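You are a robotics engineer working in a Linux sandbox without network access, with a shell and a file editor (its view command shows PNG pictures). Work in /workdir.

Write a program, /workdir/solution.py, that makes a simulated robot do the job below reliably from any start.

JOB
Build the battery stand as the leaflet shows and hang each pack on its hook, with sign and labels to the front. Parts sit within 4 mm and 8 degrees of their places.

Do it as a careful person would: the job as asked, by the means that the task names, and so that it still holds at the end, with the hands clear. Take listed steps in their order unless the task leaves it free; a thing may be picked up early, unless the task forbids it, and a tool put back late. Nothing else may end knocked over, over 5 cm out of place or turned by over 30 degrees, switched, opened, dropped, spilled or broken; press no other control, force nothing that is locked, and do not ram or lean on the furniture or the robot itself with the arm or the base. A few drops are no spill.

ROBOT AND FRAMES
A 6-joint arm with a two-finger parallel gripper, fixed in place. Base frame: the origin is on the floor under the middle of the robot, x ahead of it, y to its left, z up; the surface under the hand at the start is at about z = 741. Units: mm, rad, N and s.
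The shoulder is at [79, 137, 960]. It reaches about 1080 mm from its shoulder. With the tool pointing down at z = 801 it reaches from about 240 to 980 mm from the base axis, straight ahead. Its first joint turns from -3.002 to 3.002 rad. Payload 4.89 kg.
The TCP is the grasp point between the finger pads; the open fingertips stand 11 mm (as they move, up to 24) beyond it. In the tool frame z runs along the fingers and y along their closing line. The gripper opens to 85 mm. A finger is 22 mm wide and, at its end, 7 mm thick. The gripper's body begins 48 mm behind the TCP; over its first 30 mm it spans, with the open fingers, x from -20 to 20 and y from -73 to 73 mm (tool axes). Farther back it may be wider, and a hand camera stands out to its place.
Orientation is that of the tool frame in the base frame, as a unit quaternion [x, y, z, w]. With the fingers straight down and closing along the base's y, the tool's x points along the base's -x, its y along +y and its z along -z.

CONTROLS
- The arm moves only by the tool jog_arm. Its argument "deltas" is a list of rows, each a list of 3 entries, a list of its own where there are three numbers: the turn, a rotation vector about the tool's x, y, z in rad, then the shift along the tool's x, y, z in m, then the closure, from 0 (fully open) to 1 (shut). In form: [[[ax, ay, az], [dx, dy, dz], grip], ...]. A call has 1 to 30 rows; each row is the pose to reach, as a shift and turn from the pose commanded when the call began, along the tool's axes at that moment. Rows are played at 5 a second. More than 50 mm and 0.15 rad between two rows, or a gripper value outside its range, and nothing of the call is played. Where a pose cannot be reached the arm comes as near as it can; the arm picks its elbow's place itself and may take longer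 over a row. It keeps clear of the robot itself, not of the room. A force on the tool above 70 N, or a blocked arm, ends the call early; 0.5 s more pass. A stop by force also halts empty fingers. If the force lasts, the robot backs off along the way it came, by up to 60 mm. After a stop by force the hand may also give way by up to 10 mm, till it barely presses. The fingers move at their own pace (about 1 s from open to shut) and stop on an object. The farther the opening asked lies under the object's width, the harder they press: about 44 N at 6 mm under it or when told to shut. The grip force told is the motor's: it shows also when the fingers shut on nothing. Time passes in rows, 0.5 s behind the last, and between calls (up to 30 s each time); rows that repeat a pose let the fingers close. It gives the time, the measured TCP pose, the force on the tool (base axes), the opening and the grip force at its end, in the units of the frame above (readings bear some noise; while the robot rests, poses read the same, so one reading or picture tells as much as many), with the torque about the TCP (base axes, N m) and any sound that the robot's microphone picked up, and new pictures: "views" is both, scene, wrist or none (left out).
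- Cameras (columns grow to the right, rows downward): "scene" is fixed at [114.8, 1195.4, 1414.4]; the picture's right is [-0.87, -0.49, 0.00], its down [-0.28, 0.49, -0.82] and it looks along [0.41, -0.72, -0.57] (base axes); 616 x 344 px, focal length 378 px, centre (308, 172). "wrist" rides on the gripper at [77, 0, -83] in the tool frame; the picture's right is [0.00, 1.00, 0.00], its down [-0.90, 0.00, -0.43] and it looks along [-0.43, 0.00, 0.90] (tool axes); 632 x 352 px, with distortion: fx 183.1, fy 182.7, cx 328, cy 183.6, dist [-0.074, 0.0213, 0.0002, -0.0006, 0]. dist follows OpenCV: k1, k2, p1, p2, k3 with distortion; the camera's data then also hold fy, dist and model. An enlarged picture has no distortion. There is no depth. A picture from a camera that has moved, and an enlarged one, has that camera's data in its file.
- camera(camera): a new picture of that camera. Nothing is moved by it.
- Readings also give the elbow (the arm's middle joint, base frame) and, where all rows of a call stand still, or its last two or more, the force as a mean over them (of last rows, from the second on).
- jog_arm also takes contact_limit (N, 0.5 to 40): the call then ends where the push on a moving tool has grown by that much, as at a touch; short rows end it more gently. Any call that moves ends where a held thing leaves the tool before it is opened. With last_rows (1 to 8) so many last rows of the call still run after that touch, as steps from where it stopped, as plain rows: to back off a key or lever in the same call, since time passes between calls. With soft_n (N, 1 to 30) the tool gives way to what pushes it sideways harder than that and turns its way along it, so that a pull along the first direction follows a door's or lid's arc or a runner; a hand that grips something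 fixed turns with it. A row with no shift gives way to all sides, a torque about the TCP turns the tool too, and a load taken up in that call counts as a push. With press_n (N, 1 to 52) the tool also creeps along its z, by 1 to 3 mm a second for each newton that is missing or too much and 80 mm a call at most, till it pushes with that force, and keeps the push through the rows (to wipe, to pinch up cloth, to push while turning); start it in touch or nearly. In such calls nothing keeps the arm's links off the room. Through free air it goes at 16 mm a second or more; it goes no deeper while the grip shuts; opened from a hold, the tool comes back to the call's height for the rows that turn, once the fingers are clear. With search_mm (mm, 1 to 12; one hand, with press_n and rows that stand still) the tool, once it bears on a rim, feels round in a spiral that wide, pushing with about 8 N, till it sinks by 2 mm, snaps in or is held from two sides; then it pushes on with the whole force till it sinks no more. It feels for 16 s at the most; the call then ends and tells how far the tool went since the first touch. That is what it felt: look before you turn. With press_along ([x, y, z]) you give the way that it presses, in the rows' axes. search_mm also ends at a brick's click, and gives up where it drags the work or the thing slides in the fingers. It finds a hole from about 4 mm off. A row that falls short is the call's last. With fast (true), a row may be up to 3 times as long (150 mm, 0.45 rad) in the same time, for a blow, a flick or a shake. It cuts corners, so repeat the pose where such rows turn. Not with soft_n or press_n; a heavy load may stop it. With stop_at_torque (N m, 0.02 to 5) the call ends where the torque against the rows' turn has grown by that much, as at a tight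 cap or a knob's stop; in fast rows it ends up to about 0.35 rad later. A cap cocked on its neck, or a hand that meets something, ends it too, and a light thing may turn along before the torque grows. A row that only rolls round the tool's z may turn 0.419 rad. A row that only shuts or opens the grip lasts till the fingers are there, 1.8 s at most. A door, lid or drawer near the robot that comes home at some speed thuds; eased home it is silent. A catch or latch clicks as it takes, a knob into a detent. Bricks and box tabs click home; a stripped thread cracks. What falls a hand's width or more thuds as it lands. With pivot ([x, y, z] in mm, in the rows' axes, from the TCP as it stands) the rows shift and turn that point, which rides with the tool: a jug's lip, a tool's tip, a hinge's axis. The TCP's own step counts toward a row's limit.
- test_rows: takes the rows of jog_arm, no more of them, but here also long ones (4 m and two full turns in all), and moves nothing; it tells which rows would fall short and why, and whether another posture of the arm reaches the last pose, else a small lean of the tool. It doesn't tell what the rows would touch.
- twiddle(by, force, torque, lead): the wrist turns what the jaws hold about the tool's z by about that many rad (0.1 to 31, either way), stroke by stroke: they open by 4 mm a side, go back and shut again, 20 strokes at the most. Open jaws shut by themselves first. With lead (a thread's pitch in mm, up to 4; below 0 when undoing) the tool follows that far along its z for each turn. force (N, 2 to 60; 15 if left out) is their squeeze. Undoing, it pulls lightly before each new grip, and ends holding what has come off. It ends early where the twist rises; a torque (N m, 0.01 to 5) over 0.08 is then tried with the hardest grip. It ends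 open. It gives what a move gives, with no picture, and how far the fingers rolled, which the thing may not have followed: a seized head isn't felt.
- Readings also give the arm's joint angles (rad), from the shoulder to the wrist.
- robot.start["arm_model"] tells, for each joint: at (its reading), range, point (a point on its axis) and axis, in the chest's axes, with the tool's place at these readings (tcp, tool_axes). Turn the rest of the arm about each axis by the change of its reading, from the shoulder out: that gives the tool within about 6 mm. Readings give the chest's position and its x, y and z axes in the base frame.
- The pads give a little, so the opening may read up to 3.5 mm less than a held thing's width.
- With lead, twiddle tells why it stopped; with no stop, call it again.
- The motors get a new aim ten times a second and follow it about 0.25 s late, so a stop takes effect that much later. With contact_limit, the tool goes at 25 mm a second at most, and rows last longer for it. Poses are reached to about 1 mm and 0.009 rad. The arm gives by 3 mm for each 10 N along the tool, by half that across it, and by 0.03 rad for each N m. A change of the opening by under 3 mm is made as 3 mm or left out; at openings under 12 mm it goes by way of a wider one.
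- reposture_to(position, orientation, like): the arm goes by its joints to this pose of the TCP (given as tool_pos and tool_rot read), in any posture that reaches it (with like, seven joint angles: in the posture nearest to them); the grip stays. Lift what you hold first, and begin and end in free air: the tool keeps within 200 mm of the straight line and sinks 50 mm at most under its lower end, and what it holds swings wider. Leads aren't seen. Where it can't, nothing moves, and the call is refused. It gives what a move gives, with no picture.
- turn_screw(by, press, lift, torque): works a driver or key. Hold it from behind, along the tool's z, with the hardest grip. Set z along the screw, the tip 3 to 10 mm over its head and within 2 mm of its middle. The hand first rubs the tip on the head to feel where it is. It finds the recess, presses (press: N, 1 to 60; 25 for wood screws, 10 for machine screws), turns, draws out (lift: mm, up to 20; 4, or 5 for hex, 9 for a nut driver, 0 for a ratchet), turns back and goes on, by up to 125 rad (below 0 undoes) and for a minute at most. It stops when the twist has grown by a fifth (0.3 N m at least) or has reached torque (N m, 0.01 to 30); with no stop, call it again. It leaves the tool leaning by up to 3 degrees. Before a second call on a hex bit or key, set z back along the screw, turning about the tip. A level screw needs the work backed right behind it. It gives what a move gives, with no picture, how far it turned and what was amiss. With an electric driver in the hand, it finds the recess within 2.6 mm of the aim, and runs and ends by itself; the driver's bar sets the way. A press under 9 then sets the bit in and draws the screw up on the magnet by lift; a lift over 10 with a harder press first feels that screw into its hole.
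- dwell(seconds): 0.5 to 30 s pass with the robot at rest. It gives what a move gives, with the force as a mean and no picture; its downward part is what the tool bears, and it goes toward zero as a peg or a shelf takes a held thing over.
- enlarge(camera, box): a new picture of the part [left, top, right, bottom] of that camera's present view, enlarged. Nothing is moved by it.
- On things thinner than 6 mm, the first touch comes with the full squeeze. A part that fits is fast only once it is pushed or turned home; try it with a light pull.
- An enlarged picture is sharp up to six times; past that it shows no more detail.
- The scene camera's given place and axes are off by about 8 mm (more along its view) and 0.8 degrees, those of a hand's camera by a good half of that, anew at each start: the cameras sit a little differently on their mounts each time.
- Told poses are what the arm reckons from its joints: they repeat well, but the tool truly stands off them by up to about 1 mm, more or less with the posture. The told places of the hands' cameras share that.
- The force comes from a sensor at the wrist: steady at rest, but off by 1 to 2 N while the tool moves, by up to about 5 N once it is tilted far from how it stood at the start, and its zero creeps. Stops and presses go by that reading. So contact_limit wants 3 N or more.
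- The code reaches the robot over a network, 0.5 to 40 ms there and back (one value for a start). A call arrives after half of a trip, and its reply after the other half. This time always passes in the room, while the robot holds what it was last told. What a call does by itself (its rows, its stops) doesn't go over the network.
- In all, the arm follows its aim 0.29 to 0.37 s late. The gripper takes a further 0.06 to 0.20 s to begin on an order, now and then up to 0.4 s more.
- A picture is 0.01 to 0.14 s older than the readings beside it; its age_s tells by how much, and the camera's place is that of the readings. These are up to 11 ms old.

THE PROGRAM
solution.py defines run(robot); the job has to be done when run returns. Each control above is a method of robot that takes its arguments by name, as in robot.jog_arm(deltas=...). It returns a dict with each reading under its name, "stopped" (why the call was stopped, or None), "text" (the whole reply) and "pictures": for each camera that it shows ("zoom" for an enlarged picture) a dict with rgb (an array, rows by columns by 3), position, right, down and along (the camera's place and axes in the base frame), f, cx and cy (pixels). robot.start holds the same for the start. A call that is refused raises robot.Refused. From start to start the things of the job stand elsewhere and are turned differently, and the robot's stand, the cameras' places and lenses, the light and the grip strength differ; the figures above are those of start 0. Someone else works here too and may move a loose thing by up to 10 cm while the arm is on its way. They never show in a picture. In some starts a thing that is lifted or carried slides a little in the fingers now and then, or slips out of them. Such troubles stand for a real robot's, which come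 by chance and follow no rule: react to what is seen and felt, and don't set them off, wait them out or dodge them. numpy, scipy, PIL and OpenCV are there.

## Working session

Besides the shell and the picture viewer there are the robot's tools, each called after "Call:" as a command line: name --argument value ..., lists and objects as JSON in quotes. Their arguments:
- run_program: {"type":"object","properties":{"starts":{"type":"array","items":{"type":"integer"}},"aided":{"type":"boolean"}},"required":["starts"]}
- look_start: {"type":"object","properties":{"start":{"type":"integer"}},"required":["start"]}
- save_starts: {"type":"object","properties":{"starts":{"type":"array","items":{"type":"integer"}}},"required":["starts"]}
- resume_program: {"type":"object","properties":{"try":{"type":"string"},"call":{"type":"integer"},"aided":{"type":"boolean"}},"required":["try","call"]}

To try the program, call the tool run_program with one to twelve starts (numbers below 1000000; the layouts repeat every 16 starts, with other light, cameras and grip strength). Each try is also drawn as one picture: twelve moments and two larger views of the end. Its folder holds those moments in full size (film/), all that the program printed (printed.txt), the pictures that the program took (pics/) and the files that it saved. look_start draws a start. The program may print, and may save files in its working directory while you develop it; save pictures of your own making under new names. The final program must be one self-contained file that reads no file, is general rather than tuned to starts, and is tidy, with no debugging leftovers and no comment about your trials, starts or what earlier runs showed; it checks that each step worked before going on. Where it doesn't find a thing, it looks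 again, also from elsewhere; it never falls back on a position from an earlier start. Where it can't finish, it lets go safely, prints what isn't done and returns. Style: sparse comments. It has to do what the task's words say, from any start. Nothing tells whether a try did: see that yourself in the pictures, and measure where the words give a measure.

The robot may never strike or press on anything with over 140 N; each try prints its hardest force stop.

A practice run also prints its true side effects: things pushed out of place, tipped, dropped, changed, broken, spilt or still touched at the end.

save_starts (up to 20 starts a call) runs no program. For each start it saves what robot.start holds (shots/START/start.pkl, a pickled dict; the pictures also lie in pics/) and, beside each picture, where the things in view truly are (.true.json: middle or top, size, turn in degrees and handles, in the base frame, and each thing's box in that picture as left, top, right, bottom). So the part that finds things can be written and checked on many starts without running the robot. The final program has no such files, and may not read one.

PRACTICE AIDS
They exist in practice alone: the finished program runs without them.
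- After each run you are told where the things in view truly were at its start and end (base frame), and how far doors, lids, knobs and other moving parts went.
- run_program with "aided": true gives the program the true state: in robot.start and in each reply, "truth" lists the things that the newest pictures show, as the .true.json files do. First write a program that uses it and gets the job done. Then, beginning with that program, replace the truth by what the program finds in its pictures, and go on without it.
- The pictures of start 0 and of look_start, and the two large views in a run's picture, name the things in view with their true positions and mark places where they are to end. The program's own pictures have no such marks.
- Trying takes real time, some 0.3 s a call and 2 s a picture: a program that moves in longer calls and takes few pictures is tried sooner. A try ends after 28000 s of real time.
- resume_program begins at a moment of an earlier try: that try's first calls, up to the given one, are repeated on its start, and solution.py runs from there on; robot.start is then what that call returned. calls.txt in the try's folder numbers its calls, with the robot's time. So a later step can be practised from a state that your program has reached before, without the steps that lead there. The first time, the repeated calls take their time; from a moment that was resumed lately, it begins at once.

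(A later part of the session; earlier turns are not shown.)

```bash
cd /workdir && cat src/d_kit.py src/e_vision.py
```

```text
SIDES = (-1, 1)
PEG = [(0, -66, 12.2), (0, -48.5, 8), (0, -32.5, 8)]
HOLE = np.array([0, 0, 82])


def pocket(x, y, inner, top):
    a, b = inner
    return ([Box(a + 3, (s * b, s * (b + 3)), (8, top), frame=shift(x, y)) for s in SIDES]
            + [Box((s * a, s * (a + 3)), b, (8, top), frame=shift(x, y)) for s in SIDES])


def pack_shape(paint):
    ring = [np.array([np.cos(a), 0, np.sin(a)]) for a in np.arange(11) * np.pi / 5]
    return Shape([Box(24, 1.5, (0, 92), paint, 0.4)],
                 [(HOLE + 5.1 * a, HOLE + 5.1 * b, -a, paint) for a, b in zip(ring, ring[1:])][:0])


FOOT = Shape([Box(122, 58, (0, 12), "red", 1.3)]
             + [Box(12.3, 12.3, (12, 50), "black", frame=shift(100 * s, 30)) for s in SIDES])
POST = Shape([Box(8, 8, (0, 137), "black")] + [Box(8, (3.4 * s, 8 * s), (137, 175), "black") for s in SIDES])
BAR = Shape([Box(109.2, 3, (0, 22), "white", 0.5)]
            + [Box((109.2 * s, 121 * s), 5.7, (0, 22), "white", 1.0) for s in SIDES]
            + [Box(1.6, 3, (22, 27), "white", frame=shift(x + 12.5 * s)) for x in (-58, 0, 58) for s in SIDES])
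HOOK = Shape([Box(8, 6.5, (20, 28), "steel", 0.6),
              Box(2, (-4, -50), (6, 10), "steel", 2),
              Box(2, (2, -11), 2, "steel", 2, pose(PEG[1]) @ turn(-X * 13.5 * DEG))]
             + [Box(8, (3.5 * s, 6.5 * s), (0, 20), "steel") for s in SIDES])
SIGN = Shape([Box(108, 3, (20, 68), "yellow", 0.5)]
             + [Box((91.2 * s, 108 * s), 3, (0, 20), "yellow") for s in SIDES]
             + [Box((80 * s, 91.2 * s), 5, (0, 20), "yellow") for s in SIDES])
PACKS = {paint: pack_shape(paint) for paint in ("blue", "orange", "green")}
FRAME_BOARD = Shape([Box(135, 85, (0, 8), "wood", 0.8)] + pocket(0, 0, (108.6, 5.6), 21)
                    + pocket(0, -62, (121.6, 6.4), 14)
                    + pocket(-50, 60, (8.6, 8.6), 36) + pocket(50, 60, (8.6, 8.6), 36))
HOOK_BOARD = Shape([Box(120, 90, (0, 8), "wood", 0.8), Box(102, (-18, -12), (8, 42), "wood", 0.5)]
                   + [box for x in (-78, 0, 78) for box in pocket(x, 55, (24.6, 8.6), 26)])
LEAFLET = Shape([Box(270, (0, 30), (0, 335), frame=shift(0, 108) @ turn(-X * 36 * DEG))])
TABLE = Shape([Box(2000, 2000, (-50, 0))])

CAMERA = pose((77, 0.5, -83.2), np.array([[0, 1, 0], [-0.9027, 0, -0.4303], [-0.4303, 0, 0.9027]]).T)
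OPEN_FINGERS = Shape([], [line for s in SIDES for line in (
    ((-11, 42.5 * s, -24), (-11, 42.5 * s, 4), -s * Y, "black"),
    ((-5, 42.7 * s, 11), (5, 42.7 * s, 11), -s * Y, "black"),
    ((11, 48.95 * s, -1), (11, 48.95 * s, 5), s * Y, "black"),
    ((10, 43.5 * s, 8.35), (10, 48.5 * s, 8.35), Z, "black"),
    ((16, 9 * s, -51.75), (16, 15 * s, -51.75), Z, "black"))])


def fingertip(width):
    return np.sqrt(57.15 ** 2 - (width / 2 - 5) ** 2) - 32.7


class Gripper:
    """The hand's bulk at some opening, as boxes and as points on its skin."""

    def __init__(self, width):
        y, z = width / 2, fingertip(width)
        self.boxes = [Box(20, 20, (-52, -62)), Box(38, 43, (-60, -150)), Box(45, 45, (-150, -260)),
                      Box(24, 23, (-30, -1), frame=CAMERA), Box((30, 90), 15, (-105, -150))]
        for s in SIDES:
            self.boxes += [Box(11, (s * y, s * (y + 6.5)), (z, z - 38)),
                           Box(8, (s * (y + 6), s * (y + 13)), (z - 10, z - 40)),
                           Box(20, (s * (y + 1), s * (y + 16)), (z - 37, -62)),
                           Box(14, (s * (y + 10), s * (y + 31)), (z - 45, z - 68)),
                           Box(14, (s * 20, s * max(y + 31, 64)), (z - 68, -90))]
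        self.skin = skin(self.boxes)


def skin(boxes):
    points = []
    for box in boxes:
        grid = np.array(list(itertools.product(
            *(np.linspace(-1, 1, 2 + int(np.sqrt(h) / 1.6 + h / 25)) for h in box.half))))
        points.append(apply(box.frame, grid[np.abs(grid).max(1) == 1] * box.half))
    return np.vstack(points)


# ---------------------------------------------------------------- seeing

def tint(rgb, paint):
    """A number that is higher on this paint than on what lies around it."""
    r, g, b = np.moveaxis(np.log(rgb + 12), -1, 0)
    return {"red": lambda: r - g,
            "orange": lambda: r - g,
            "yellow": lambda: g - b,
            "green": lambda: g - r,
            "blue": lambda: b - r,
            "black": lambda: -(r + g) / 2,
            "white": lambda: b - 0.75 * r,
            "steel": lambda: 2 * (b - r),
            "wood": lambda: r - 1.5 * g}[paint]()


class Shot:
    """An undistorted picture; its camera's error on the mount is shared in `mount`."""

    def __init__(self, picture, mount, cover=()):
        self.rgb = cv2.GaussianBlur(picture["rgb"].astype(np.float32), (0, 0), 0.7)
        self.told = pose(picture["position"], np.array([picture[k] for k in ("right", "down", "along")]).T)
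        self.f, self.centre = picture["f"], np.array([picture["cx"], picture["cy"]]) - 0.5
        self.mount, self.cover = mount, list(cover)

    @property
    def T(self):
        return self.told @ self.mount.T

    def project(self, points):
        q = apply(inv(self.T), points)
        return q[..., :2] / np.maximum(q[..., 2:], 1) * self.f + self.centre

    def inside(self, pixels, border=3):
        return ((pixels > border) & (pixels < np.array(self.rgb.shape[1::-1]) - 1 - border)).all(axis=-1)

    def sample(self, pixels, image=None):
        flat = pixels.reshape(len(pixels), -1, 2).astype(np.float32)
        out = cv2.remap(self.rgb if image is None else image, flat, None, cv2.INTER_LINEAR,
                        borderMode=cv2.BORDER_REPLICATE)
        return out.reshape(pixels.shape[:-1] + out.shape[2:])


class Mount:
    """How a camera sits off its told pose."""

    def __init__(self):
        self.T, self.scale = np.eye(4), 1.0


class Edges:
    """A part's edges as a shot should show them, and the contrast found across each."""
    STEP = 0.5

    def __init__(self, part, shot, solids):
        shape, self.part, self.shot = part.shape, part, shot
        eye = shot.T[:3, 3]
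        view = unit(apply(inv(part.T), eye) / part.scale - shape.points)
        a, b = (view * shape.a).sum(1), (view * shape.b).sum(1)
        drawn = norm(shape.b) == 0
        crease = (a > 0) & (b > 0)
        out = unit(np.where((crease | drawn)[:, None], shape.a + shape.b,
                            np.abs(b)[:, None] * shape.a + np.abs(a)[:, None] * shape.b))
        local = shape.points + shape.radii[:, None] * out
        keep = drawn | (a * b < 0) | (np.minimum(a, b) > 0.12) & (shape.radii < 1.2)
        keep &= shot.inside(shot.project(part.world(local)))
        keep[keep] = ~solids.hide(part.world((local + 0.5 * (shape.air + view))[keep]), eye)
        self.index = np.flatnonzero(keep)
        self.count = len(self.index)
        self.local, self.crease, self.paints = local[keep], crease[keep], shape.paints[keep]
        self.pixels = shot.project(part.world(self.local))
        self.along = unit(shot.project(part.world(self.local + shape.tangents[keep])) - self.pixels)
        self.normal = self.along[:, ::-1] * (1, -1)
        outward = shot.project(part.world(self.local + out[keep])) - self.pixels
        self.normal *= np.sign((self.normal * outward).sum(1))[:, None]
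        self.weight = np.where(self.crease, 0.5, 1.0)

    def slopes(self, thing):
        """Pixels across each edge for a unit of shift, turn or growth of a part or mount."""
        shot, part = self.shot, self.part
        q = apply(inv(shot.T), part.world(self.local))
        pull = np.c_[self.normal, -(self.normal * q[:, :2]).sum(1) / q[:, 2]] * shot.f / q[:, 2:]
        if thing is shot.mount:
            return -np.c_[pull, np.cross(q, pull), np.zeros(self.count)]
        if thing is not part:
            return np.zeros((self.count, 7))
        pull = pull @ shot.T[:3, :3].T @ part.T[:3, :3]
        return np.c_[pull, np.cross(self.local * part.scale, pull), (self.local * pull).sum(1)]

    def measure(self, reach):
        self.offsets = np.arange(-reach, reach + 0.1, self.STEP)
        wide = np.arange(-reach - 2.5, reach + 2.6, self.STEP)
        line = self.pixels[:, None] + wide[:, None] * self.normal[:, None]
        rgb = sum(self.shot.sample(line + k * self.along[:, None]) for k in (-1.6, 0, 1.6)) / 3
        slope = norm(rgb[:, 7:-3] - rgb[:, 3:-7])
        contrast = slope / np.sqrt(rgb[:, 5:-5].mean(2) + 30)
        strength = contrast ** 2 / (contrast ** 2 + 0.8) * (0.7 + 0.3 * np.tanh(contrast / 4))
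        for paint in set(self.paints):
            rows = (self.paints == paint) & ~self.crease
            value = tint(rgb[rows], paint)
            strength[rows] *= 0.62 + 0.38 * np.tanh((value[:, :-10] - value[:, 10:]) / 0.08)
        left, right = np.roll(slope, 1, 1), np.roll(slope, -1, 1)
        peak = (slope > left) & (slope >= right) & self.shot.inside(line[:, 5:-5], 1)
        peak &= slope > 0.3 * ndimage.maximum_filter1d(slope, 15, axis=1)
        peak[:, [0, -1]] = False
        self.strength = strength * peak
        self.places = self.offsets + peak * self.STEP * (right - left) / (4 * slope - 2 * (left + right) + 1e-6)

    def spread(self, width):
        """Edge strength by offset, each peak widened to `width` pixels."""
        size = int(2 * width / self.STEP)
        bowl = -0.5 * (np.arange(-size, size + 1) * self.STEP / width) ** 2
        return np.exp(ndimage.grey_dilation(np.log(self.strength + 1e-3), structure=bowl[None]))

    def nearest(self, moved, width):
        merit = self.strength * np.exp(-0.5 * ((self.places - moved[:, None]) / width) ** 2)
        pick = np.arange(self.count), merit.argmax(1)
        return self.places[pick], merit[pick]


def nudge(thing, step):
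    thing.T = thing.T @ pose(step[:3]) @ turn(step[3:6])
    thing.scale += step[6]


def leeway(x=0, y=0, z=0, pitch=0, roll=0, yaw=0, scale=0):
    """How far a thing may be off, in its own axes; the angles are in degrees here."""
    return np.array([x, y, z, pitch * DEG, roll * DEG, yaw * DEG, scale])


def best_guess(groups, slopes, total):
    """The move, in units of leeway, that lays the most edges onto contrast."""
    rng = np.random.default_rng(0)
    swings = np.concatenate([norm(J) for J in slopes])
    picks = -total[None]
    for size in (1.3, 0.4, 0.15, 0.06):
        width = float(np.clip(np.median(swings) * size * 0.2, 1.0, 8))
        tries = np.vstack([picks, picks[rng.integers(len(picks), size=1200)]
                           + size * rng.standard_normal((1200, len(total)))])
        merit = 0
        for group, J in zip(groups, slopes):
            rows = np.arange(0, group.count, 1 + len(swings) // 900)
            table = (group.spread(width) * group.weight[:, None])[rows]
            columns = np.rint((J[rows] @ tries.T - group.offsets[0]) / group.STEP).astype(int)
            merit += np.take_along_axis(table, columns.clip(0, table.shape[1] - 1), 1).mean(0) * group.count
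        merit = merit / len(swings) - 0.004 * ((tries + total) ** 2).sum(1)
        picks = tries[np.argsort(-merit)[:20]]
    return picks[0]


def fit(sightings, free, others=(), search=True):
    """Moves the free things, within their leeways, so that (part, shot) pairs match the pictures.

    Returns the share of the edges that lie on contrast afterwards."""
    total = np.zeros(7 * len(free))
    score = 0.0
    for width in (None, 2.0, 1.2, 1.0)[0 if search else 1:]:
        groups = [Edges(part, shot, Solids.of({part, *others, *shot.cover} if part.shape.boxes else []))
                  for part, shot in sightings]
        groups = [g for g in groups if g.count]
        if sum(g.count for g in groups) < 12:
            return 0.0
        slopes = [np.hstack([g.slopes(thing) * room for thing, room in free.items()]) for g in groups]
        for group, J in zip(groups, slopes):
            group.measure(int(3 * width + 1 if width else np.clip(3 * np.percentile(norm(J), 80), 6, 90)))
        step = np.zeros_like(total) if width else best_guess(groups, slopes, total)
        for _ in range(4 if width else 0):
            found = [g.nearest(J @ step, width) for g, J in zip(groups, slopes)]
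            places, merit = (np.concatenate(v) for v in zip(*found))
            J, weight = np.vstack(slopes), np.concatenate([g.weight for g in groups])
            score = merit @ weight / weight.sum()
            weighted = J.T * merit * weight / 2
            step = np.linalg.solve(weighted @ J + np.eye(len(total)), weighted @ places - total)
        total += step
        for (thing, room), share in zip(free.items(), step.reshape(-1, 7)):
            nudge(thing, share * room)
    return score
```

```bash
cd /workdir && cat dev/proto.py; cat dev/lib.py dev/tab.py dev/tile.py
```

```text
import functools, pickle
gripper=functools.cache(Gripper)
np.set_printoptions(precision=1,suppress=True,linewidth=170)
GRIPS={'post':(16,lambda s:(0,0,155),(0,90,180,270)),'bar':(6,lambda s:(-15*s,0,19),(0,180)),'sign':(6,lambda s:(-20*s,0,56),(0,180)),
       'hook':(13,lambda s:(0,0,23.5),(0,180)),'pack':(3,lambda s:(18*s,0,84),(0,180))}
NAMES={'post':'forked post','bar':'cross bar','sign':'header sign','hook':'display hook','pack':'battery pack','foot':'stand foot'}
def show(T): return f'{T[:3,3]} {turn_of(T)/DEG}'
class Job:
    def __init__(s,robot):
        s.robot=robot; s.arm=Arm(robot); s.chain=s.arm.chain; s.mount=Mount(); s.parts=[]; s.held=None; s.truth=robot.start['truth']; s.n=0
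    def zoom(s,box):
        o=s.robot.enlarge(camera='wrist',box=[float(b) for b in box]); s.truth=o['truth']
        return Shot(o['pictures']['zoom'],s.mount,[Part('hand',gripper(round(s.arm.width)),s.arm.tool)])
    def look(s,pts,pad=8):
        q=apply(inv(s.arm.tool@CAMERA@s.mount.T),pts); n=np.clip(q[:,:2]/np.maximum(q[:,2:],5),-2,2); r2=(n**2).sum(1)[:,None]
        uv=n*(1-.074*r2+.0213*r2*r2)*183+[328,183.6]
        lo=np.clip(uv.min(0)-pad,0,[632,352]); hi=np.clip(uv.max(0)+pad,0,[632,352]); half=np.maximum((hi-lo)/2,[53,30]); c=np.clip((lo+hi)/2,half,[632,352]-half)
        return s.zoom([*(c-half),*(c+half)])
    def fit(s,tag,sights,free,search=True):
        T0={p:p.T.copy() for p in free}
        sc=fit(sights,free,s.parts,search)
        print(f'{s.n} fit {tag} {sc:.2f}',*[show(inv(T0[p])@p.T)+s.err(p) for p in free])
        ims=[]
        for shot in list(dict.fromkeys(x for _,x in sights))[-2:]:
            im=shot.rgb.clip(0,255).astype(np.uint8)
            for part,x in sights:
                if x is shot:
                    e=Edges(part,shot,Solids.of({part,*s.parts,*shot.cover} if part.shape.boxes else []))
                    if not e.count: continue
                    e.measure(4); pl,m=e.nearest(np.zeros(e.count),1.)
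                    for p,w in zip(e.pixels,m): cv2.circle(im,tuple(np.rint(p*16).astype(int)),12,(0,255,0) if w>.4 else (255,0,255),-1,cv2.LINE_AA,4)
            cv2.putText(im,f'{s.n} {tag} {sc:.2f}',(5,20),0,.6,(0,255,255),2)
            cv2.imwrite(f'fit{s.n:03d}_{len(ims)}.jpg',im[:,:,::-1]); ims.append(im)
        s.n+=1
        return sc
    def err(s,p):
        if not isinstance(p,Part) or p.name not in NAMES: return ''
        c=p.world((p.shape.corners.min(0)+p.shape.corners.max(0))/2)
        ts=[t for t in s.truth if t['name']==NAMES[p.name]]
        if not ts: return ' notruth'
        t=min(ts,key=lambda t:norm(c-t['centre']))
        return f' ERR {c-t["centre"]} yaw {wrap(heading(p.T[:3,0])-t["yaw"]*DEG)/DEG:.1f} tilt {np.arccos(min(1,p.T[2,2]))/DEG:.1f}/{t["tilt"]}'
    def clearance(s,poses,width=None,skip=()):
        pts=gripper(round(s.arm.width if width is None else width)).skin
        if s.held: pts=np.vstack([pts,apply(s.hold,skin(s.held.shape.boxes)*s.held.scale)])
        sol=Solids.of([p for p in s.parts if p is not s.held and p not in skip]); out=[]
        for T in poses:
            near=norm(sol.frames[:,:3,3]-T[:3,3])-norm(sol.halves)<200
            out.append(Solids(sol.frames[near],sol.halves[near]).distance(apply(T,pts)).min())
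        return np.array(out)
    def route(s,B):
        A=s.arm.aim; ends=s.clearance([A,B])
        def raised(T,z):
            T=shift(z=z-T[2,3])@T; b=s.chain.bearing(T[:3,3])
            for _ in range(12):
                if s.chain.joints(T,.2) is not None: break
                T=shift(-20*np.cos(b),-20*np.sin(b))@T
            return T
        for up in(None,0,30,60,100,140,190,240,300):
            z=max(A[2,3],B[2,3])+(up or 0)
            via=[A,B] if up is None else [A,raised(A,z),raised(B,z),B]
            fine=[T for a,b in zip(via,via[1:]) for T in s.chain.line(a,b,20,.2)]
            P=np.array(fine)[:,:3,3]
            need=np.minimum(18,np.minimum(ends[0]-1.5+.3*np.maximum(0,norm(P-A[:3,3])-45),ends[1]-1.5+.3*np.maximum(0,norm(P-B[:3,3])-45)))
            if (s.clearance(fine)>=need).all() and all(s.chain.joints(T,.1) is not None for T in fine[::2]):
                return [T for a,b in zip(via,via[1:]) for T in s.chain.line(a,b)+[b]]
        raise Trouble('no way')
    def go(s,B):
        st=s.arm.play(s.route(B)+[B]); s.sync()
        if st: print('STOP',s.arm.reply['text']); raise Trouble(st)
    def sync(s):
        if s.held: s.held.T=s.arm.tool@s.hold
        extra={k:v for k,v in s.arm.reply.items() if k not in s.robot.start and k not in('truth',"joints allow a turn about the tool's z of")}
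        if extra: print('EXTRA',extra)
    def view(s,t,options):
        for yaw,tilt,dist in options:
            H=hand((0,0,0),yaw,tilt*DEG); H[:3,3]=t-H[:3,:3]@(CAMERA[:3,3]+dist*np.array([-.17,0,.985]))
            if s.chain.joints(H) is not None and s.clearance([H])[0]>20:
                s.go(H); return True
        print('no view'); return False
    def grasp(s,part,goal,lift):
        w,pt,yaws=GRIPS[part.name]; w*=part.scale; best=[]
        for tilt in(0,15,-15,25,35,45):
            for yaw in yaws:
                G=hand(np.array(pt(np.cos(yaw*DEG)))*part.scale,yaw*DEG,tilt*DEG)@shift(z=10-fingertip(w))
                Ts=[part.T@G,shift(z=lift)@part.T@G,goal@G,shift(z=60)@goal@G]
                qs=[s.chain.joints(T) for T in Ts]
                if any(q is None for q in qs): continue
                c=s.clearance(Ts[::2],w+12,[part]).min()
                if c>1: best.append((abs(qs[0][5])+abs(qs[2][5])+abs(qs[0][5]-qs[2][5])-min(c,4),yaw,tilt,c,G))
            if best: b=min(best,key=lambda b:b[0]); print('grasp',part.name,b[1:4]); return b[4]
        raise Trouble('no grasp')
    def settle(s,T,point):
        for i in range(4):
            e=apply(T,point)-apply(s.arm.tool,point); w=turn_of(T@inv(s.arm.tool))
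            if abs(e).max()<.55 and abs(w).max()<.007: break
            A=s.arm.aim.copy()
            if abs(w).max()>=.007: A[:3,:3]=turn(w*.7)[:3,:3]@A[:3,:3]; e=(T-s.arm.tool)[:3,3]
            s.arm.play([pose(e*.9*(abs(e)>.45))@A]*2)
        s.sync(); print('  settle',i,apply(T,point)-apply(s.arm.tool,point),turn_of(T@inv(s.arm.tool))/DEG)
    def slide(s,steps,**kw):
        st=s.arm.play([pose(d)@s.arm.aim for d in steps],**kw); s.sync(); return st
    def inhand(s,tag,shot=None):
        p=s.held; shot=shot or s.look(p.corners()); across=abs(s.hold[1,0])>.5
        sc=s.fit(tag,[(p,shot)],{p:leeway(.3,1,1,1,.1,.1) if across else leeway(1,.3,1,.1,1,.1)}); print('   w',s.arm.width,s.arm.force,s.arm.reply['gripper_force'],s.arm.reply['clock'])
        s.hold=inv(s.arm.tool)@p.T
    def pick(s,part,goal,lift):
        G=s.grasp(part,goal,lift); w=GRIPS[part.name][0]*part.scale
        P=part.T@G; yaw=heading(-P[:3,0]); c=P[:3,3]; shots=[]
        s.arm.closure=0
        if s.view(c,[(yaw+d*DEG,t,r) for r in(220,280) for t in(20,35) for d in sorted((90,-90),key=lambda d:abs(wrap(yaw+d*DEG-s.chain.bearing(c))))+[50,-50]]): shots.append(s.look(part.corners()))
        s.fit('side',[(part,x) for x in shots],{part:leeway(2,2,.5,0,0,1.5)})
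        s.go(part.T@G@shift(z=-50)); shots.append(s.look(part.corners()))
        sc=s.fit('pre',[(part,x) for x in shots],{part:leeway(1,1,.7,.7,.3,1)})
        s.arm.grip(w+16); s.arm.move(part.T@G@shift(z=-28)); s.settle(part.T@G@shift(z=-28),[0,0,15])
        st=s.arm.move(s.arm.aim@shift(z=28),5,contact_limit=8)
        if st: raise Trouble(st)
        s.settle(part.T@G,[0,0,15])
        s.arm.grip(0); s.arm.play([s.arm.aim]*2)
        H=inv(s.arm.tool)@part.T; k=0 if abs(H[1,0])>.5 else 1
        H=shift(z=12)@turn(swing(H[:3,k],Y*np.sign(H[1,k])))@shift(z=-12)@H; H[1,3]=0
        s.held,s.hold=part,H; s.sync(); print('  gripped',s.arm.width,s.arm.force,s.arm.reply['gripper_force'])
        if s.arm.width<max(w-3.5,.8): raise Trouble('empty')
        s.slide([Z*z for z in np.r_[np.arange(5,lift,8),lift,lift,lift]]); s.inhand('lifted')
    def lower(s,goal,depth,point):
        T=shift(z=depth+3)@goal@inv(s.hold); s.arm.play(s.chain.line(s.arm.aim,T,10)+[T]); s.settle(T,apply(s.hold,point))
        zs=np.r_[np.arange(1.5,8,1.5),np.arange(10,depth-1,3),np.arange(max(depth,9),depth+6.1,1)]
        st=s.slide([-Z*z for z in zs],contact_limit=5)
        print('  lowered',st,show(inv(goal)@s.held.T),s.arm.force,s.arm.reply['moment'])
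        return (inv(goal)@s.held.T)[2,3]<2.5
    def release(s,goal):
        p=s.held; s.arm.grip(s.arm.width+12); s.held=None; p.T=goal.copy()
        s.arm.play([s.arm.aim@shift(z=-z) for z in(0,5,15,30,45,45,45)]); s.arm.grip(85)
        s.fit('placed',[(p,s.look(p.corners()))],{p:leeway(1,1,1,2,2,2)})
def run(robot):
    s=Job(robot); a=s.arm
    fing=Part('f',OPEN_FINGERS,a.tool); fs=[(fing,s.zoom(b)) for b in([150,185,506,352],[185,190,290,280],[366,190,471,280])]
    s.fit('fingers',fs[:1],{s.mount:leeway(4,4,4,.5,.5,.5)}); s.fit('fingers',fs,{s.mount:leeway(1,1,1,.3,.3,.3)})
    TT=robot.start['truth']; g=lambda n:[t for t in TT if t['name']==n]
    k=g('stand foot')[0]['size'][0]/244; z0=g('stand foot')[0]['foot_top_z'][0]
    mk=lambda n,sh,t,off=(0,0,0):Part(n,sh,upright([*t['centre'][:2],t['foot_top_z'][0]],t['yaw']*DEG)@pose(np.array(off)*k),k)
    foot=mk('foot',FOOT,g('stand foot')[0]); sign=mk('sign',SIGN,g('header sign')[0]); bar=mk('bar',BAR,g('cross bar')[0])
    key=lambda t:np.array(t['centre'])@sign.T[:3,0]
    posts=[mk('post',POST,t) for t in sorted(g('forked post'),key=key)][::-1]; hooks=[mk('hook',HOOK,t,(0,26.3,1)) for t in sorted(g('display hook'),key=key)]
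    packs=[mk('pack',PACKS[c],t) for c,t in zip(PACKS,sorted(g('battery pack'),key=key))]
    s.parts=[foot,sign,bar,*posts,*hooks,*packs,Part('b',FRAME_BOARD,sign.at(z=-8),k),Part('l',LEAFLET,sign.at(z=-8)),Part('b',HOOK_BOARD,packs[1].at(0,-55,-8),k),Part('t',TABLE,shift(z=z0-1))]
    c=foot.T[:3,3]; b=s.chain.bearing(c); shots=[]
    for yaw,tilt,dist in((0,30,320),(-90,5,300),(80,5,300)):
        if s.view(c,[(b+yaw*DEG,tilt,dist+d) for d in(0,50,100)]): shots.append(s.look(foot.corners()))
    ff=[(foot,x) for x in shots]
    s.fit('foot',ff,{foot:leeway(2,2,2,0,0,1,.005),s.mount:leeway(.5,.5,.3,.3,.3,.1)})
    s.fit('joint',fs*3+ff,{foot:leeway(1,1,1,0,0,.5,.005),s.mount:leeway(.7,.7,.5,.3,.3,.1)})
    for p in s.parts[:-3]: p.scale=foot.scale
    def target(p,t,yaws,lee):
        shots=[]
        for y in yaws:
            if s.view(t,[(y+d,20,r) for r in(220,280,340) for d in (sorted((0,np.pi),key=lambda d:abs(wrap(y+d-b))))]): shots.append(s.look(p.corners()))
        s.fit('target',[(p,x) for x in shots],{p:lee})
    def put(part,goal,lift,depth,ref,near,lee,point=(0,0,0)):
        print('=====',part.name)
        s.pick(part,goal(),lift)
        s.go(shift(z=depth+20)@goal()@inv(s.hold)); s.inhand('hover')
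        x=s.look(near()); s.fit('ref',[(r,x) for r in ref],{r:lee for r in ref})
        if not s.lower(goal(),depth*foot.scale,point): s.inhand('jam'); raise Trouble('jam')
        s.release(goal())
    cube=lambda T,h:apply(T,np.array(list(itertools.product((-1,1),repeat=3)))*h)
    yaw=heading(foot.T[:3,0])
    try:
        for p,x in zip(posts,sorted((-100,100),key=lambda x:-norm(foot.at(x,30)[:3,3]-sign.T[:3,3]))):
            flip=turn(Z*np.pi*(p.T[:3,0]@foot.T[:3,0]<0))
            put(p,lambda:foot.at(x,30,12)@flip,50,38,[foot],lambda:cube(foot.at(x,30,30),35),leeway(1,1,.3,0,0,.3))
        for p in posts: target(p,p.at(z=160)[:3,3],[yaw+np.pi/2],leeway(.3,.3,.3,.5,.5,.5))
        def span(z,flip=0):
            u,v=sorted((p.at(z=170)[:3,3] for p in posts),key=lambda u:u@foot.T[:3,0]); return upright((u+v)/2+Z*(z-170)*foot.scale,heading(v-u)+flip*np.pi)
        nearpost=lambda:min(posts,key=lambda p:norm((a.tool@CAMERA-p.T)[:2,3]))
        flip=bar.T[:3,0]@foot.T[:3,0]<0
        put(bar,lambda:span(137,flip),30,38,posts,lambda:cube(nearpost().at(z=160),20),leeway(.3,.3,.3,.2,.2,.2))
        target(bar,bar.T[:3,3],[yaw+np.pi/2],leeway(1,1,.5,.3,.1,.3))
        for p,x in zip(hooks,(-58,0,58)):
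            put(p,lambda:bar.at(-x if flip else x,0,2)@turn(Z*np.pi*flip),35,20,[bar],lambda:cube(bar.at(-x if flip else x,0,15),(45,15,15)),leeway(.5,.7,.3,0,0,.2))
        for p,h in zip(packs,(hooks[2],hooks[0],hooks[1])):
            print('===== pack')
            target(h,h.T[:3,3],[yaw+np.pi/2,yaw],leeway(1,1,.5,1,.3,1.5))
            at=lambda q:upright(h.world(q),heading(h.T[:3,0]))@pose(-HOLE*p.scale)
            s.pick(p,at(PEG[2]),35)
            s.go(at((0,-85,12))@inv(s.hold)); s.inhand('hover')
            s.fit('ref',[(h,s.look(h.corners()))],{h:leeway(.5,.5,.3,.3,.1,.5)})
            for q in PEG:
                T=at(q)@inv(s.hold); st=a.move(pose((T-a.tool)[:3,3])@a.aim if q!=PEG[0] else T,3,contact_limit=4); s.settle(T,apply(s.hold,HOLE*p.scale)); print(st,a.force)
            s.fit('threaded',[(h,s.look(h.corners()))],{h:leeway(.5,.5,.3,.3,.1,.5)})
            s.slide([-Z*z for z in(1,2,2.7,2.7)]); s.release(shift(z=-3)@at(PEG[2]))
        put(sign,lambda:span(159),30,16,posts,lambda:cube(nearpost().at(z=160),20),leeway(.3,.3,.3,.2,.2,.2))
    except Trouble as e: print('TROUBLE',e)
    print('\n'*3000)
import glob, pickle, sys, time, os
from PIL import Image
for _f in sorted(glob.glob('/workdir/src/*.py')): exec(compile(open(_f).read(),_f,'exec'))
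np.set_printoptions(precision=2,suppress=True,linewidth=170)
def draw(shot,parts,others=(),k=1,crop=None):
    im=cv2.resize((255*(shot.rgb.clip(0,255)/255)**.75).astype(np.uint8),None,fx=k,fy=k,interpolation=cv2.INTER_CUBIC)
    for part in parts:
        e=Edges(part,shot,Solids.of({part,*others,*shot.cover} if part.shape.boxes else []))
        if not e.count: continue
        e.measure(4); pl,m=e.nearest(np.zeros(e.count),1.)
        for p,w in zip(e.pixels,m):
            cv2.circle(im,tuple(np.rint(((p+.5)*k-.5)*16).astype(int)),12,(0,255,0) if w>.4 else (255,0,255),-1,cv2.LINE_AA,4)
    return im
def tile(ims,cols,name='tmp/a.png',sc=1):
    h=max(i.shape[0] for i in ims); w=max(i.shape[1] for i in ims); rows=(len(ims)+cols-1)//cols
    M=np.zeros((h*rows,w*cols,3),np.uint8)
    for k,i in enumerate(ims): M[k//cols*h:k//cols*h+i.shape[0],k%cols*w:k%cols*w+i.shape[1]]=i
    if sc!=1: M=cv2.resize(M,None,fx=sc,fy=sc,interpolation=cv2.INTER_AREA)
    Image.fromarray(M).save('/workdir/'+name)
def show(T): return f'{T[:3,3]} {turn_of(T)/DEG}'
def merit(sights,others,width):
    tot=0;n=0
    for part,shot in sights:
        e=Edges(part,shot,Solids.of({part,*others,*shot.cover} if part.shape.boxes else []))
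        if e.count:
            e.measure(int(3*width+1)); tot+=e.nearest(np.zeros(e.count),width)[1]@e.weight; n+=e.weight.sum()
    return tot/max(n,1)
def tune(make,P,sets,refit,plan=((3,2.),(1.5,1.5),(.6,1.),(.4,1.))):
    def put(Q):
        sh=make(**Q)
        for sights,_ in sets:
            for part,_ in sights: part.shape=sh
    for span,width in plan:
        for k in P:
            xs=P[k]+np.linspace(-span,span,9); ys=[]
            for x in xs:
                put({**P,k:x}); ys.append(np.mean([merit(s,o,width) for s,o in sets]))
            P[k]=round(float(xs[np.argmax(ndimage.gaussian_filter1d(ys,.7,mode='nearest'))]),2)
        put(P); r=refit()
    print(P,r)
    return P
def grid(im,u0,u1,v0,v1,k,st=5):
    im=np.ascontiguousarray(im); o=im.copy()
    for u in range(int(np.ceil(u0/st))*st,int(u1),st):
        x=int((u-u0)*k); cv2.line(o,(x,0),(x,9999),(255,0,0) if u%(2*st) else (0,0,255),1)
        if u%(2*st)==0: cv2.putText(im,str(u),(x+2,12),0,.4,(0,0,0),1)
    for v in range(int(np.ceil(v0/st))*st,int(v1),st):
        y=int((v1-v)*k); cv2.line(o,(0,y),(9999,y),(255,0,0) if v%(2*st) else (0,0,255),1)
        if v%(2*st)==0: cv2.putText(im,str(v),(2,y-2),0,.4,(0,0,0),1)
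    return cv2.addWeighted(im,.7,o,.3,0)
def ortho(shot,O,U,V,u0,u1,v0,v1,k,st=5):
    u,v=np.meshgrid(np.arange(u0,u1,1/k),np.arange(v1,v0,-1/k))
    im=shot.sample(shot.project(O+u[...,None]*U+v[...,None]*V)).astype(np.uint8)
    return grid(im,u0,u1,v0,v1,k,st)
import json,glob,sys,pickle, numpy as np
def things(s):
    out=[]
    for c in('scene','wrist'):
        for t in json.load(open(f'shots/{s}/pics/000_{c}.true.json'))['things']:
            if not any(t['name']==o['name'] and t['centre']==o['centre'] for o in out): out.append(t)
    return out
if __name__=='__main__':
  for s in sorted((int(x.split('/')[1]) for x in glob.glob('shots/*')),key=lambda s:(s%16,s)):
    T=things(s); d=pickle.load(open(f'shots/{s}/start.pkl','rb'))
    g=lambda n:[t for t in T if t['name']==n]
    f=lambda t:'%d,%d,%d/%d'%(*t['centre'],t['yaw'])+('T%d'%t['tilt'] if t['tilt']>2 else '')
    print(s,'L',g('stand foot')[0]['size'][0],'foot',f(g('stand foot')[0]),'bar',*[f(t) for t in g('cross bar')],'sign',*[f(t) for t in g('header sign')],'post',*[int(t['yaw']) for t in g('forked post')],'hk',*{int(t['yaw']) for t in g('display hook')+g('battery pack')},'leaf',*[f(t) for t in g('stand leaflet')],'maxtilt',max(t['tilt'] for t in T), d['pictures']['scene']['position'].round(-1))
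import sys, numpy as np
from PIL import Image, ImageDraw
out=sys.argv[1]; cols=int(sys.argv[2]); sc=float(sys.argv[3]); fs=sys.argv[4:]
ims=[Image.open(f).convert('RGB') for f in fs]
w=max(i.size[0] for i in ims); h=max(i.size[1] for i in ims)
w2,h2=int(w*sc),int(h*sc)
rows=(len(ims)+cols-1)//cols
M=Image.new('RGB',(w2*cols,h2*rows))
for k,(i,f) in enumerate(zip(ims,fs)):
    i=i.resize((int(i.size[0]*sc),int(i.size[1]*sc)),Image.LANCZOS)
    ImageDraw.Draw(i).text((3,3),'/'.join(f.split('/')[1::2])[:-4],fill=(255,255,0))
    M.paste(i,(k%cols*w2,k//cols*h2))
M.save(out)
```

View /workdir/start0/pics/000_scene.png

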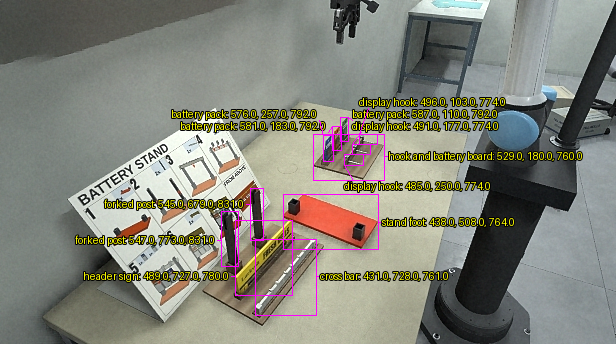

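View /workdir/start0/pics/000_wrist.png

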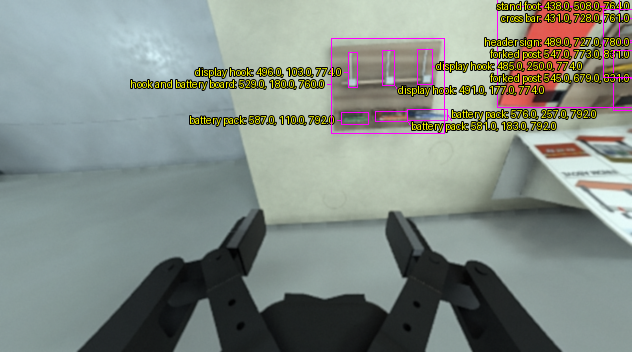

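```bash
cd /workdir && ls runs runs/009_start0 | head -80; python dev/tab.py; sed -n 100,125p runs/009_start0/calls.txt | cut -c1-260
```

```text
runs:
002_start1
003_start0
004_start0
006_start12
007_start1
007_start12
007_start28
007_start3
008_start12
009_start0
009_start12

runs/009_start0:
calls.txt
film
film.png
fit000_0.jpg
fit001_0.jpg
fit001_1.jpg
fit002_0.jpg
fit002_1.jpg
fit003_0.jpg
fit003_1.jpg
fit004_0.jpg
fit005_0.jpg
fit005_1.jpg
fit006_0.jpg
fit007_0.jpg
fit008_0.jpg
fit009_0.jpg
fit010_0.jpg
fit011_0.jpg
fit011_1.jpg
fit012_0.jpg
fit013_0.jpg
fit014_0.jpg
fit015_0.jpg
fit016_0.jpg
fit017_0.jpg
fit018_0.jpg
fit019_0.jpg
fit019_1.jpg
fit020_0.jpg
fit021_0.jpg
fit022_0.jpg
fit023_0.jpg
fit024_0.jpg
fit025_0.jpg
fit026_0.jpg
fit026_1.jpg
fit027_0.jpg
fit028_0.jpg
fit029_0.jpg
fit030_0.jpg
fit031_0.jpg
fit032_0.jpg
fit032_1.jpg
fit033_0.jpg
pics
printed.txt
solution.py
0 L 230.0 foot 438,508,764/0 bar 431,728,761/-91 sign 489,727,780/-91 post -91 -91 hk -86 leaf maxtilt 1 [ 110. 1200. 1410.]
16 L 230.0 foot 438,508,764/0 bar 431,728,761/-91 sign 489,727,780/-91 post -91 -91 hk -86 leaf maxtilt 1 [  30. 1030. 1570.]
32 L 230.0 foot 438,508,764/0 bar 431,728,761/-91 sign 489,727,780/-91 post -91 -91 hk -86 leaf maxtilt 1 [-110. 1010. 1470.]
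1 L 238.0 foot 496,434,760/-50 bar 545,723,756/-101 sign 604,711,776/-101 post -101 -101 hk -94 leaf maxtilt 1 [ 100. 1380. 1850.]
17 L 238.0 foot 496,434,760/-50 bar 545,723,756/-101 sign 604,711,776/-101 post -101 -101 hk -94 leaf maxtilt 1 [ -50. 1370. 1760.]
2 L 240.0 foot 546,248,756/132 bar 588,397,745/175 sign 625,541,773/-98 post -98 -98 hk -88 leaf maxtilt 1 [ 330.  880. 1580.]
18 L 240.0 foot 546,248,756/132 bar 588,397,745/175 sign 625,541,773/-98 post -98 -98 hk -88 leaf maxtilt 1 [ 400.  930. 1560.]
34 L 240.0 foot 546,248,756/132 bar 588,397,745/175 sign 625,541,773/-98 post -98 -98 hk -88 leaf maxtilt 1 [ 200.  900. 1520.]
3 L 235.0 foot 565,221,754/129 bar 379,446,751/-47 sign 423,486,771/-47 post -47 -47 hk -47 leaf 559,668,863/-49 maxtilt 1 [ 620. -560. 1410.]
19 L 235.0 foot 565,221,754/129 bar 379,446,751/-47 sign 423,486,771/-47 post -47 -47 hk -47 leaf maxtilt 1 [-270.  510. 1390.]
4 L 243.0 foot 412,454,766/-58 bar 207,668,762/-47 sign 252,710,783/-47 post -47 -47 hk -44 leaf maxtilt 1 [ 660. -270. 1430.]
20 L 243.0 foot 412,454,766/-58 bar 207,668,762/-47 sign 252,710,783/-47 post -47 -47 hk -44 leaf maxtilt 1 [-170.  450. 1660.]
5 L 230.0 foot 529,340,756/80 bar 469,620,753/-87 sign 528,624,772/-87 post -87 -87 hk -89 leaf maxtilt 1 [  90. -270. 1420.]
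21 L 230.0 foot 528,340,756/80 bar 469,620,753/-86 sign 527,624,772/-86 post -86 -86 hk -89 leaf 742,574,865/-89 maxtilt 1 [ 100.  950. 1450.]
6 L 237.0 foot 663,211,766/23 bar 677,484,763/-86 sign 737,488,783/-86 post -86 -86 hk -94 leaf maxtilt 1 [   0. -420. 1860.]
22 L 237.0 foot 663,211,766/23 bar 677,484,763/-86 sign 737,488,783/-86 post -86 -86 hk -94 leaf maxtilt 1 [ 240. 1260. 1670.]
7 L 226.0 foot 603,443,754/20 bar 559,685,750/-87 sign 616,688,769/-87 post -87 -87 hk -88 leaf maxtilt 1 [ 140. 1120. 1470.]
23 L 226.0 foot 603,443,754/20 bar 559,685,750/-87 sign 616,688,769/-87 post -87 -87 hk -88 leaf maxtilt 1 [ 220. 1090. 1590.]
8 L 227.0 foot 216,609,766/51 bar 7,810,763/-48 sign 50,848,782/-48 post -48 -48 hk -53 leaf maxtilt 1 [-540.  940. 1530.]
24 L 227.0 foot 216,609,766/51 bar 7,810,763/-48 sign 50,848,782/-48 post -48 -48 hk -53 leaf maxtilt 1 [-450.  870. 1650.]
9 L 228.0 foot 470,-357,770/-122 bar 673,-152,767/-134 sign 715,-192,786/-134 post -134 -134 hk -136 leaf maxtilt 1 [ 820.  730. 1670.]
25 L 228.0 foot 470,-357,770/-122 bar 673,-152,767/-134 sign 715,-192,786/-134 post -134 -134 hk -136 leaf maxtilt 1 [ 510.  530. 1950.]
10 L 233.0 foot 483,360,773/-41 bar 423,663,769/-94 sign 482,660,789/-94 post -94 -94 hk -92 leaf maxtilt 1 [ -30.  980. 1500.]
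26 L 233.0 foot 483,360,773/-41 bar 423,663,769/-94 sign 482,659,789/-94 post -94 -94 hk -92 leaf maxtilt 1 [ -40. -250. 1400.]
11 L 227.0 foot 582,237,760/33 bar 631,513,757/85 sign 704,525,776/-96 post -96 -96 hk -101 leaf maxtilt 1 [  90. 1510. 2020.]
27 L 227.0 foot 582,237,760/33 bar 631,513,757/85 sign 704,525,776/-96 post -96 -96 hk -101 leaf maxtilt 1 [ 200. 1130. 1860.]
43 L 227.0 foot 582,237,760/33 bar 631,513,757/85 sign 704,525,776/-96 post -96 -96 hk -101 leaf maxtilt 1 [ 240. 1360. 1700.]
12 L 244.0 foot 542,322,761/83 bar 532,601,758/-91 sign 594,600,778/-91 post -91 -91 hk -86 leaf maxtilt 1 [  30.  760. 1630.]
28 L 244.0 foot 542,322,761/83 bar 532,601,758/-91 sign 594,600,778/-91 post -91 -91 hk -86 leaf maxtilt 1 [-290. 1040. 1670.]
13 L 229.0 foot 617,316,754/176 bar 592,558,751/69 sign 634,581,770/-106 post -106 -106 hk -99 leaf maxtilt 1 [ 290. 1130. 1940.]
29 L 229.0 foot 617,316,754/176 bar 592,558,751/69 sign 634,581,770/-106 post -106 -106 hk -99 leaf maxtilt 1 [ 160.  850. 1630.]
45 L 229.0 foot 617,316,754/176 bar 592,558,751/69 sign 634,581,770/-106 post -106 -106 hk -99 leaf maxtilt 1 [ 310.  940. 1640.]
14 L 228.0 foot 553,426,766/26 bar 466,732,763/-87 sign 524,735,782/-87 post -87 -87 hk -87 leaf maxtilt 1 [ 140. 1010. 1610.]
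30 L 228.0 foot 553,426,766/26 bar 466,732,763/-87 sign 524,735,782/-87 post -87 -87 hk -87 leaf maxtilt 1 [ 210.  990. 1660.]
15 L 238.0 foot 436,507,765/167 bar 432,748,761/-84 sign 492,755,781/-84 post -84 -84 hk -92 leaf maxtilt 1 [  60.  990. 1620.]
31 L 238.0 foot 436,507,765/167 bar 432,748,761/-84 sign 492,755,781/-84 post -84 -84 hk -92 leaf maxtilt 1 [ 180. 1200. 1460.]
100 159.5 s enlarge
101 159.6 s enlarge
102 160.9 s jog_arm
103 164.7 s jog_arm
104 166.0 s jog_arm
105 168.1 s jog_arm
106 169.7 s jog_arm
107 169.7 s enlarge
108 172.9 s jog_arm
109 172.9 s enlarge
110 176.8 s jog_arm
111 176.8 s enlarge
112 178.6 s jog_arm
113 179.4 s jog_arm
114 180.5 s jog_arm
115 182.4 s jog_arm
116 183.9 s jog_arm
117 185.0 s jog_arm
118 187.1 s jog_arm
119 187.1 s enlarge
120 190.4 s jog_arm
```

```bash
cd /workdir && grep -n -A14 "===== hook" runs/009_start0/printed.txt | cut -c1-220 | head -60; python - <<'E'
import json
for c in('scene','wrist'):
    for t in json.load(open(f'/workdir/shots/0/pics/000_{c}.true.json'))['things']: print(c,t['name'],t['centre'],t['yaw'])
print(t)
E
```

```text
76:===== hook
77-grasp hook (0, 0, np.float64(7.864150790590912))
78-EXTRA {'mean force': [-0.05, -0.15, 0.5]}
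79-25 fit side 0.00 [0. 0. 0.] [0. 0. 0.] ERR [-0.3 -0.   1.1] yaw 0.0 tilt 0.0/1
80-EXTRA {'mean force': [0.15, 0.34, 0.04]}
81-26 fit pre 0.00 [0. 0. 0.] [0. 0. 0.] ERR [-0.3 -0.   1.1] yaw 0.0 tilt 0.0/1
82-  settle 2 [ 0.1 -0.5  0.4] [-0.2 -0.1  0. ]
83-  settle 1 [-0.3 -0.4 -0.1] [-0.2 -0.1  0. ]
84-EXTRA {'mean force': [-0.1, 0.28, 0.52]}
85-  gripped 12.9 [-0.2  0.5  0.6] 44.4
86-EXTRA {'mean force': [0.01, 0.27, -0.43]}
87-27 fit lifted 0.00 [0. 0. 0.] [0. 0. 0.] ERR [-0.4 -0.8  0.7] yaw -0.0 tilt 0.1/1
88-   w 12.9 [ 0.   0.5 -0.3] 43.8 154.3
89-EXTRA {'mean force': [-0.04, -0.18, -0.24]}
90-28 fit hover 0.00 [0. 0. 0.] [0. 0. 0.] ERR [ 0.3 -0.5  0.4] yaw 0.1 tilt 0.4/1
--
97:===== hook
98-grasp hook (0, 0, np.float64(7.7921529971005725))
99-EXTRA {'mean force': [0.15, -0.64, 0.48]}
100-31 fit side 0.00 [0. 0. 0.] [0. 0. 0.] ERR [-0.3 -0.   1.1] yaw 0.0 tilt 0.0/1
101-EXTRA {'mean force': [0.12, -0.06, 0.18]}
102-32 fit pre 0.00 [0. 0. 0.] [0. 0. 0.] ERR [-0.3 -0.   1.1] yaw 0.0 tilt 0.0/1
103-  settle 1 [-0.4  0.5  0.3] [ 0.1  0.2 -0.1]
104-  settle 0 [-0.3 -0.1 -0.2] [ 0.1  0.2 -0.1]
105-EXTRA {'mean force': [-2.13, 0.13, 0.21]}
106-  gripped 12.9 [-2.   0.   0.4] 43.8
107-EXTRA {'mean force': [-0.29, 0.06, -0.57]}
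108-33 fit lifted 0.00 [0. 0. 0.] [0. 0. 0.] ERR [-0.4  0.  -0.2] yaw 0.1 tilt 0.2/0
109-   w 12.9 [-0.4 -0.1 -0.6] 44.2 187.1
110-EXTRA {'heard': 'thud', 'stopped in row 13': 'the held thing left the tool; the commanded pose is now the measured one'}
111-STOP clock: 190.4
scene stand foot [438.0, 508.0, 764.0] 0.0
scene forked post [547.0, 773.0, 831.0] -91.0
scene forked post [545.0, 679.0, 831.0] -91.0
scene cross bar [431.0, 728.0, 761.0] -91.0
scene header sign [489.0, 727.0, 780.0] -91.0
scene display hook [485.0, 250.0, 774.0] -86.0
scene battery pack [581.0, 183.0, 792.0] -86.0
scene display hook [491.0, 177.0, 774.0] -86.0
scene battery pack [587.0, 110.0, 792.0] -86.0
scene display hook [496.0, 103.0, 774.0] -86.0
scene battery pack [576.0, 257.0, 792.0] -86.0
scene hook and battery board [529.0, 180.0, 760.0] -86.0
wrist stand foot [438.0, 508.0, 764.0] 0.0
wrist forked post [547.0, 773.0, 831.0] -91.0
wrist forked post [545.0, 679.0, 831.0] -91.0
wrist cross bar [431.0, 728.0, 761.0] -91.0
wrist header sign [489.0, 727.0, 780.0] -91.0
wrist display hook [485.0, 250.0, 774.0] -86.0
wrist battery pack [581.0, 183.0, 792.0] -86.0
wrist display hook [491.0, 177.0, 774.0] -86.0
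wrist battery pack [587.0, 110.0, 792.0] -86.0
wrist display hook [496.0, 103.0, 774.0] -86.0
wrist battery pack [576.0, 257.0, 792.0] -86.0
wrist hook and battery board [529.0, 180.0, 760.0] -86.0
{'name': 'hook and battery board', 'centre': [529.0, 180.0, 760.0], 'size': [226.0, 170.0, 40.0], 'yaw': -86.0, 'tilt': 0, 'foot_top_z': [741.0, 780.0], 'box': [331, 38, 444, 133]}
```

```bash
cd /workdir && sed -n 88,130p runs/009_start0/printed.txt | cut -c1-220 | grep -v '^$' | head -50; python - <<'E'
import pickle
d=pickle.load(open('/workdir/shots/0/start.pkl','rb'))
print(d.keys())
E
ls runs/009_start0/film
```

```text
   w 12.9 [ 0.   0.5 -0.3] 43.8 154.3
EXTRA {'mean force': [-0.04, -0.18, -0.24]}
28 fit hover 0.00 [0. 0. 0.] [0. 0. 0.] ERR [ 0.3 -0.5  0.4] yaw 0.1 tilt 0.4/1
   w 12.9 [-0.1 -0.9 -0.2] 43.8 159.5
29 fit ref 0.00 [0. 0. 0.] [0. 0. 0.] ERR [-0.  -0.7  0.2] yaw 0.0 tilt 0.0/0
  settle 0 [ 0.   0.5 -0.2] [-0.3 -0.1 -0.1]
EXTRA {'stopped in row 15': "the force on the tool changed by as much as was asked; the commanded pose now lies on the row's line, as far along as the tool got"}
  lowered stopped in row 15: the force on the tool changed by as much as was asked; the commanded pose now lies on the row's line, as far along as the tool got [-0.   0.1  0.3] [0.3 0.1 0.1] [-0.1 -0.1  0.8] [0.03, 0.01,
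30 fit placed 0.00 [0. 0. 0.] [0. 0. 0.] ERR [ 0.3 -0.8  0.5] yaw -0.0 tilt 0.0/2
===== hook
grasp hook (0, 0, np.float64(7.7921529971005725))
EXTRA {'mean force': [0.15, -0.64, 0.48]}
31 fit side 0.00 [0. 0. 0.] [0. 0. 0.] ERR [-0.3 -0.   1.1] yaw 0.0 tilt 0.0/1
EXTRA {'mean force': [0.12, -0.06, 0.18]}
32 fit pre 0.00 [0. 0. 0.] [0. 0. 0.] ERR [-0.3 -0.   1.1] yaw 0.0 tilt 0.0/1
  settle 1 [-0.4  0.5  0.3] [ 0.1  0.2 -0.1]
  settle 0 [-0.3 -0.1 -0.2] [ 0.1  0.2 -0.1]
EXTRA {'mean force': [-2.13, 0.13, 0.21]}
  gripped 12.9 [-2.   0.   0.4] 43.8
EXTRA {'mean force': [-0.29, 0.06, -0.57]}
33 fit lifted 0.00 [0. 0. 0.] [0. 0. 0.] ERR [-0.4  0.  -0.2] yaw 0.1 tilt 0.2/0
   w 12.9 [-0.4 -0.1 -0.6] 44.2 187.1
EXTRA {'heard': 'thud', 'stopped in row 13': 'the held thing left the tool; the commanded pose is now the measured one'}
STOP clock: 190.4
tool_pos: [472.3, 375.1, 960.4]
tool_rot: [0.331, 0.944, -0.002, 0.002]
contact_force: [0.0, 0.0, -0.3]
moment: [0.01, 0.0, 0.0]
grip_width: 0.0
gripper_force: 35.6
joint angles: [0.497, 0.213, 0.0, 1.815, 2.028, 1.576, 1.173]
elbow: [136.0, 48.9, 1374.9]
joints allow a turn about the tool's z of: [1.745, -4.189]
chest position: [0.2, -0.0, 960.0]
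chest axes: [[1.0, 0.0001, 0.0001], [-0.0001, 1.0, 0.0], [-0.0001, 0.0, 1.0]]
heard: thud
stopped in row 13: the held thing left the tool; the commanded pose is now the measured one
TROUBLE stopped in row 13: the held thing left the tool; the commanded pose is now the measured one
dict_keys(['stopped', 'text', 'clock', 'tool_pos', 'tool_rot', 'contact_force', 'moment', 'grip_width', 'gripper_force', 'joint angles', 'elbow', 'chest position', 'chest axes', 'pictures', 'arm_model'])
00_0s.png
01_20s.png
02_31s.png
03_48s.png
04_59s.png
05_75s.png
06_89s.png
07_108s.png
08_125s.png
09_150s.png
10_168s.png
11_190s.png
```

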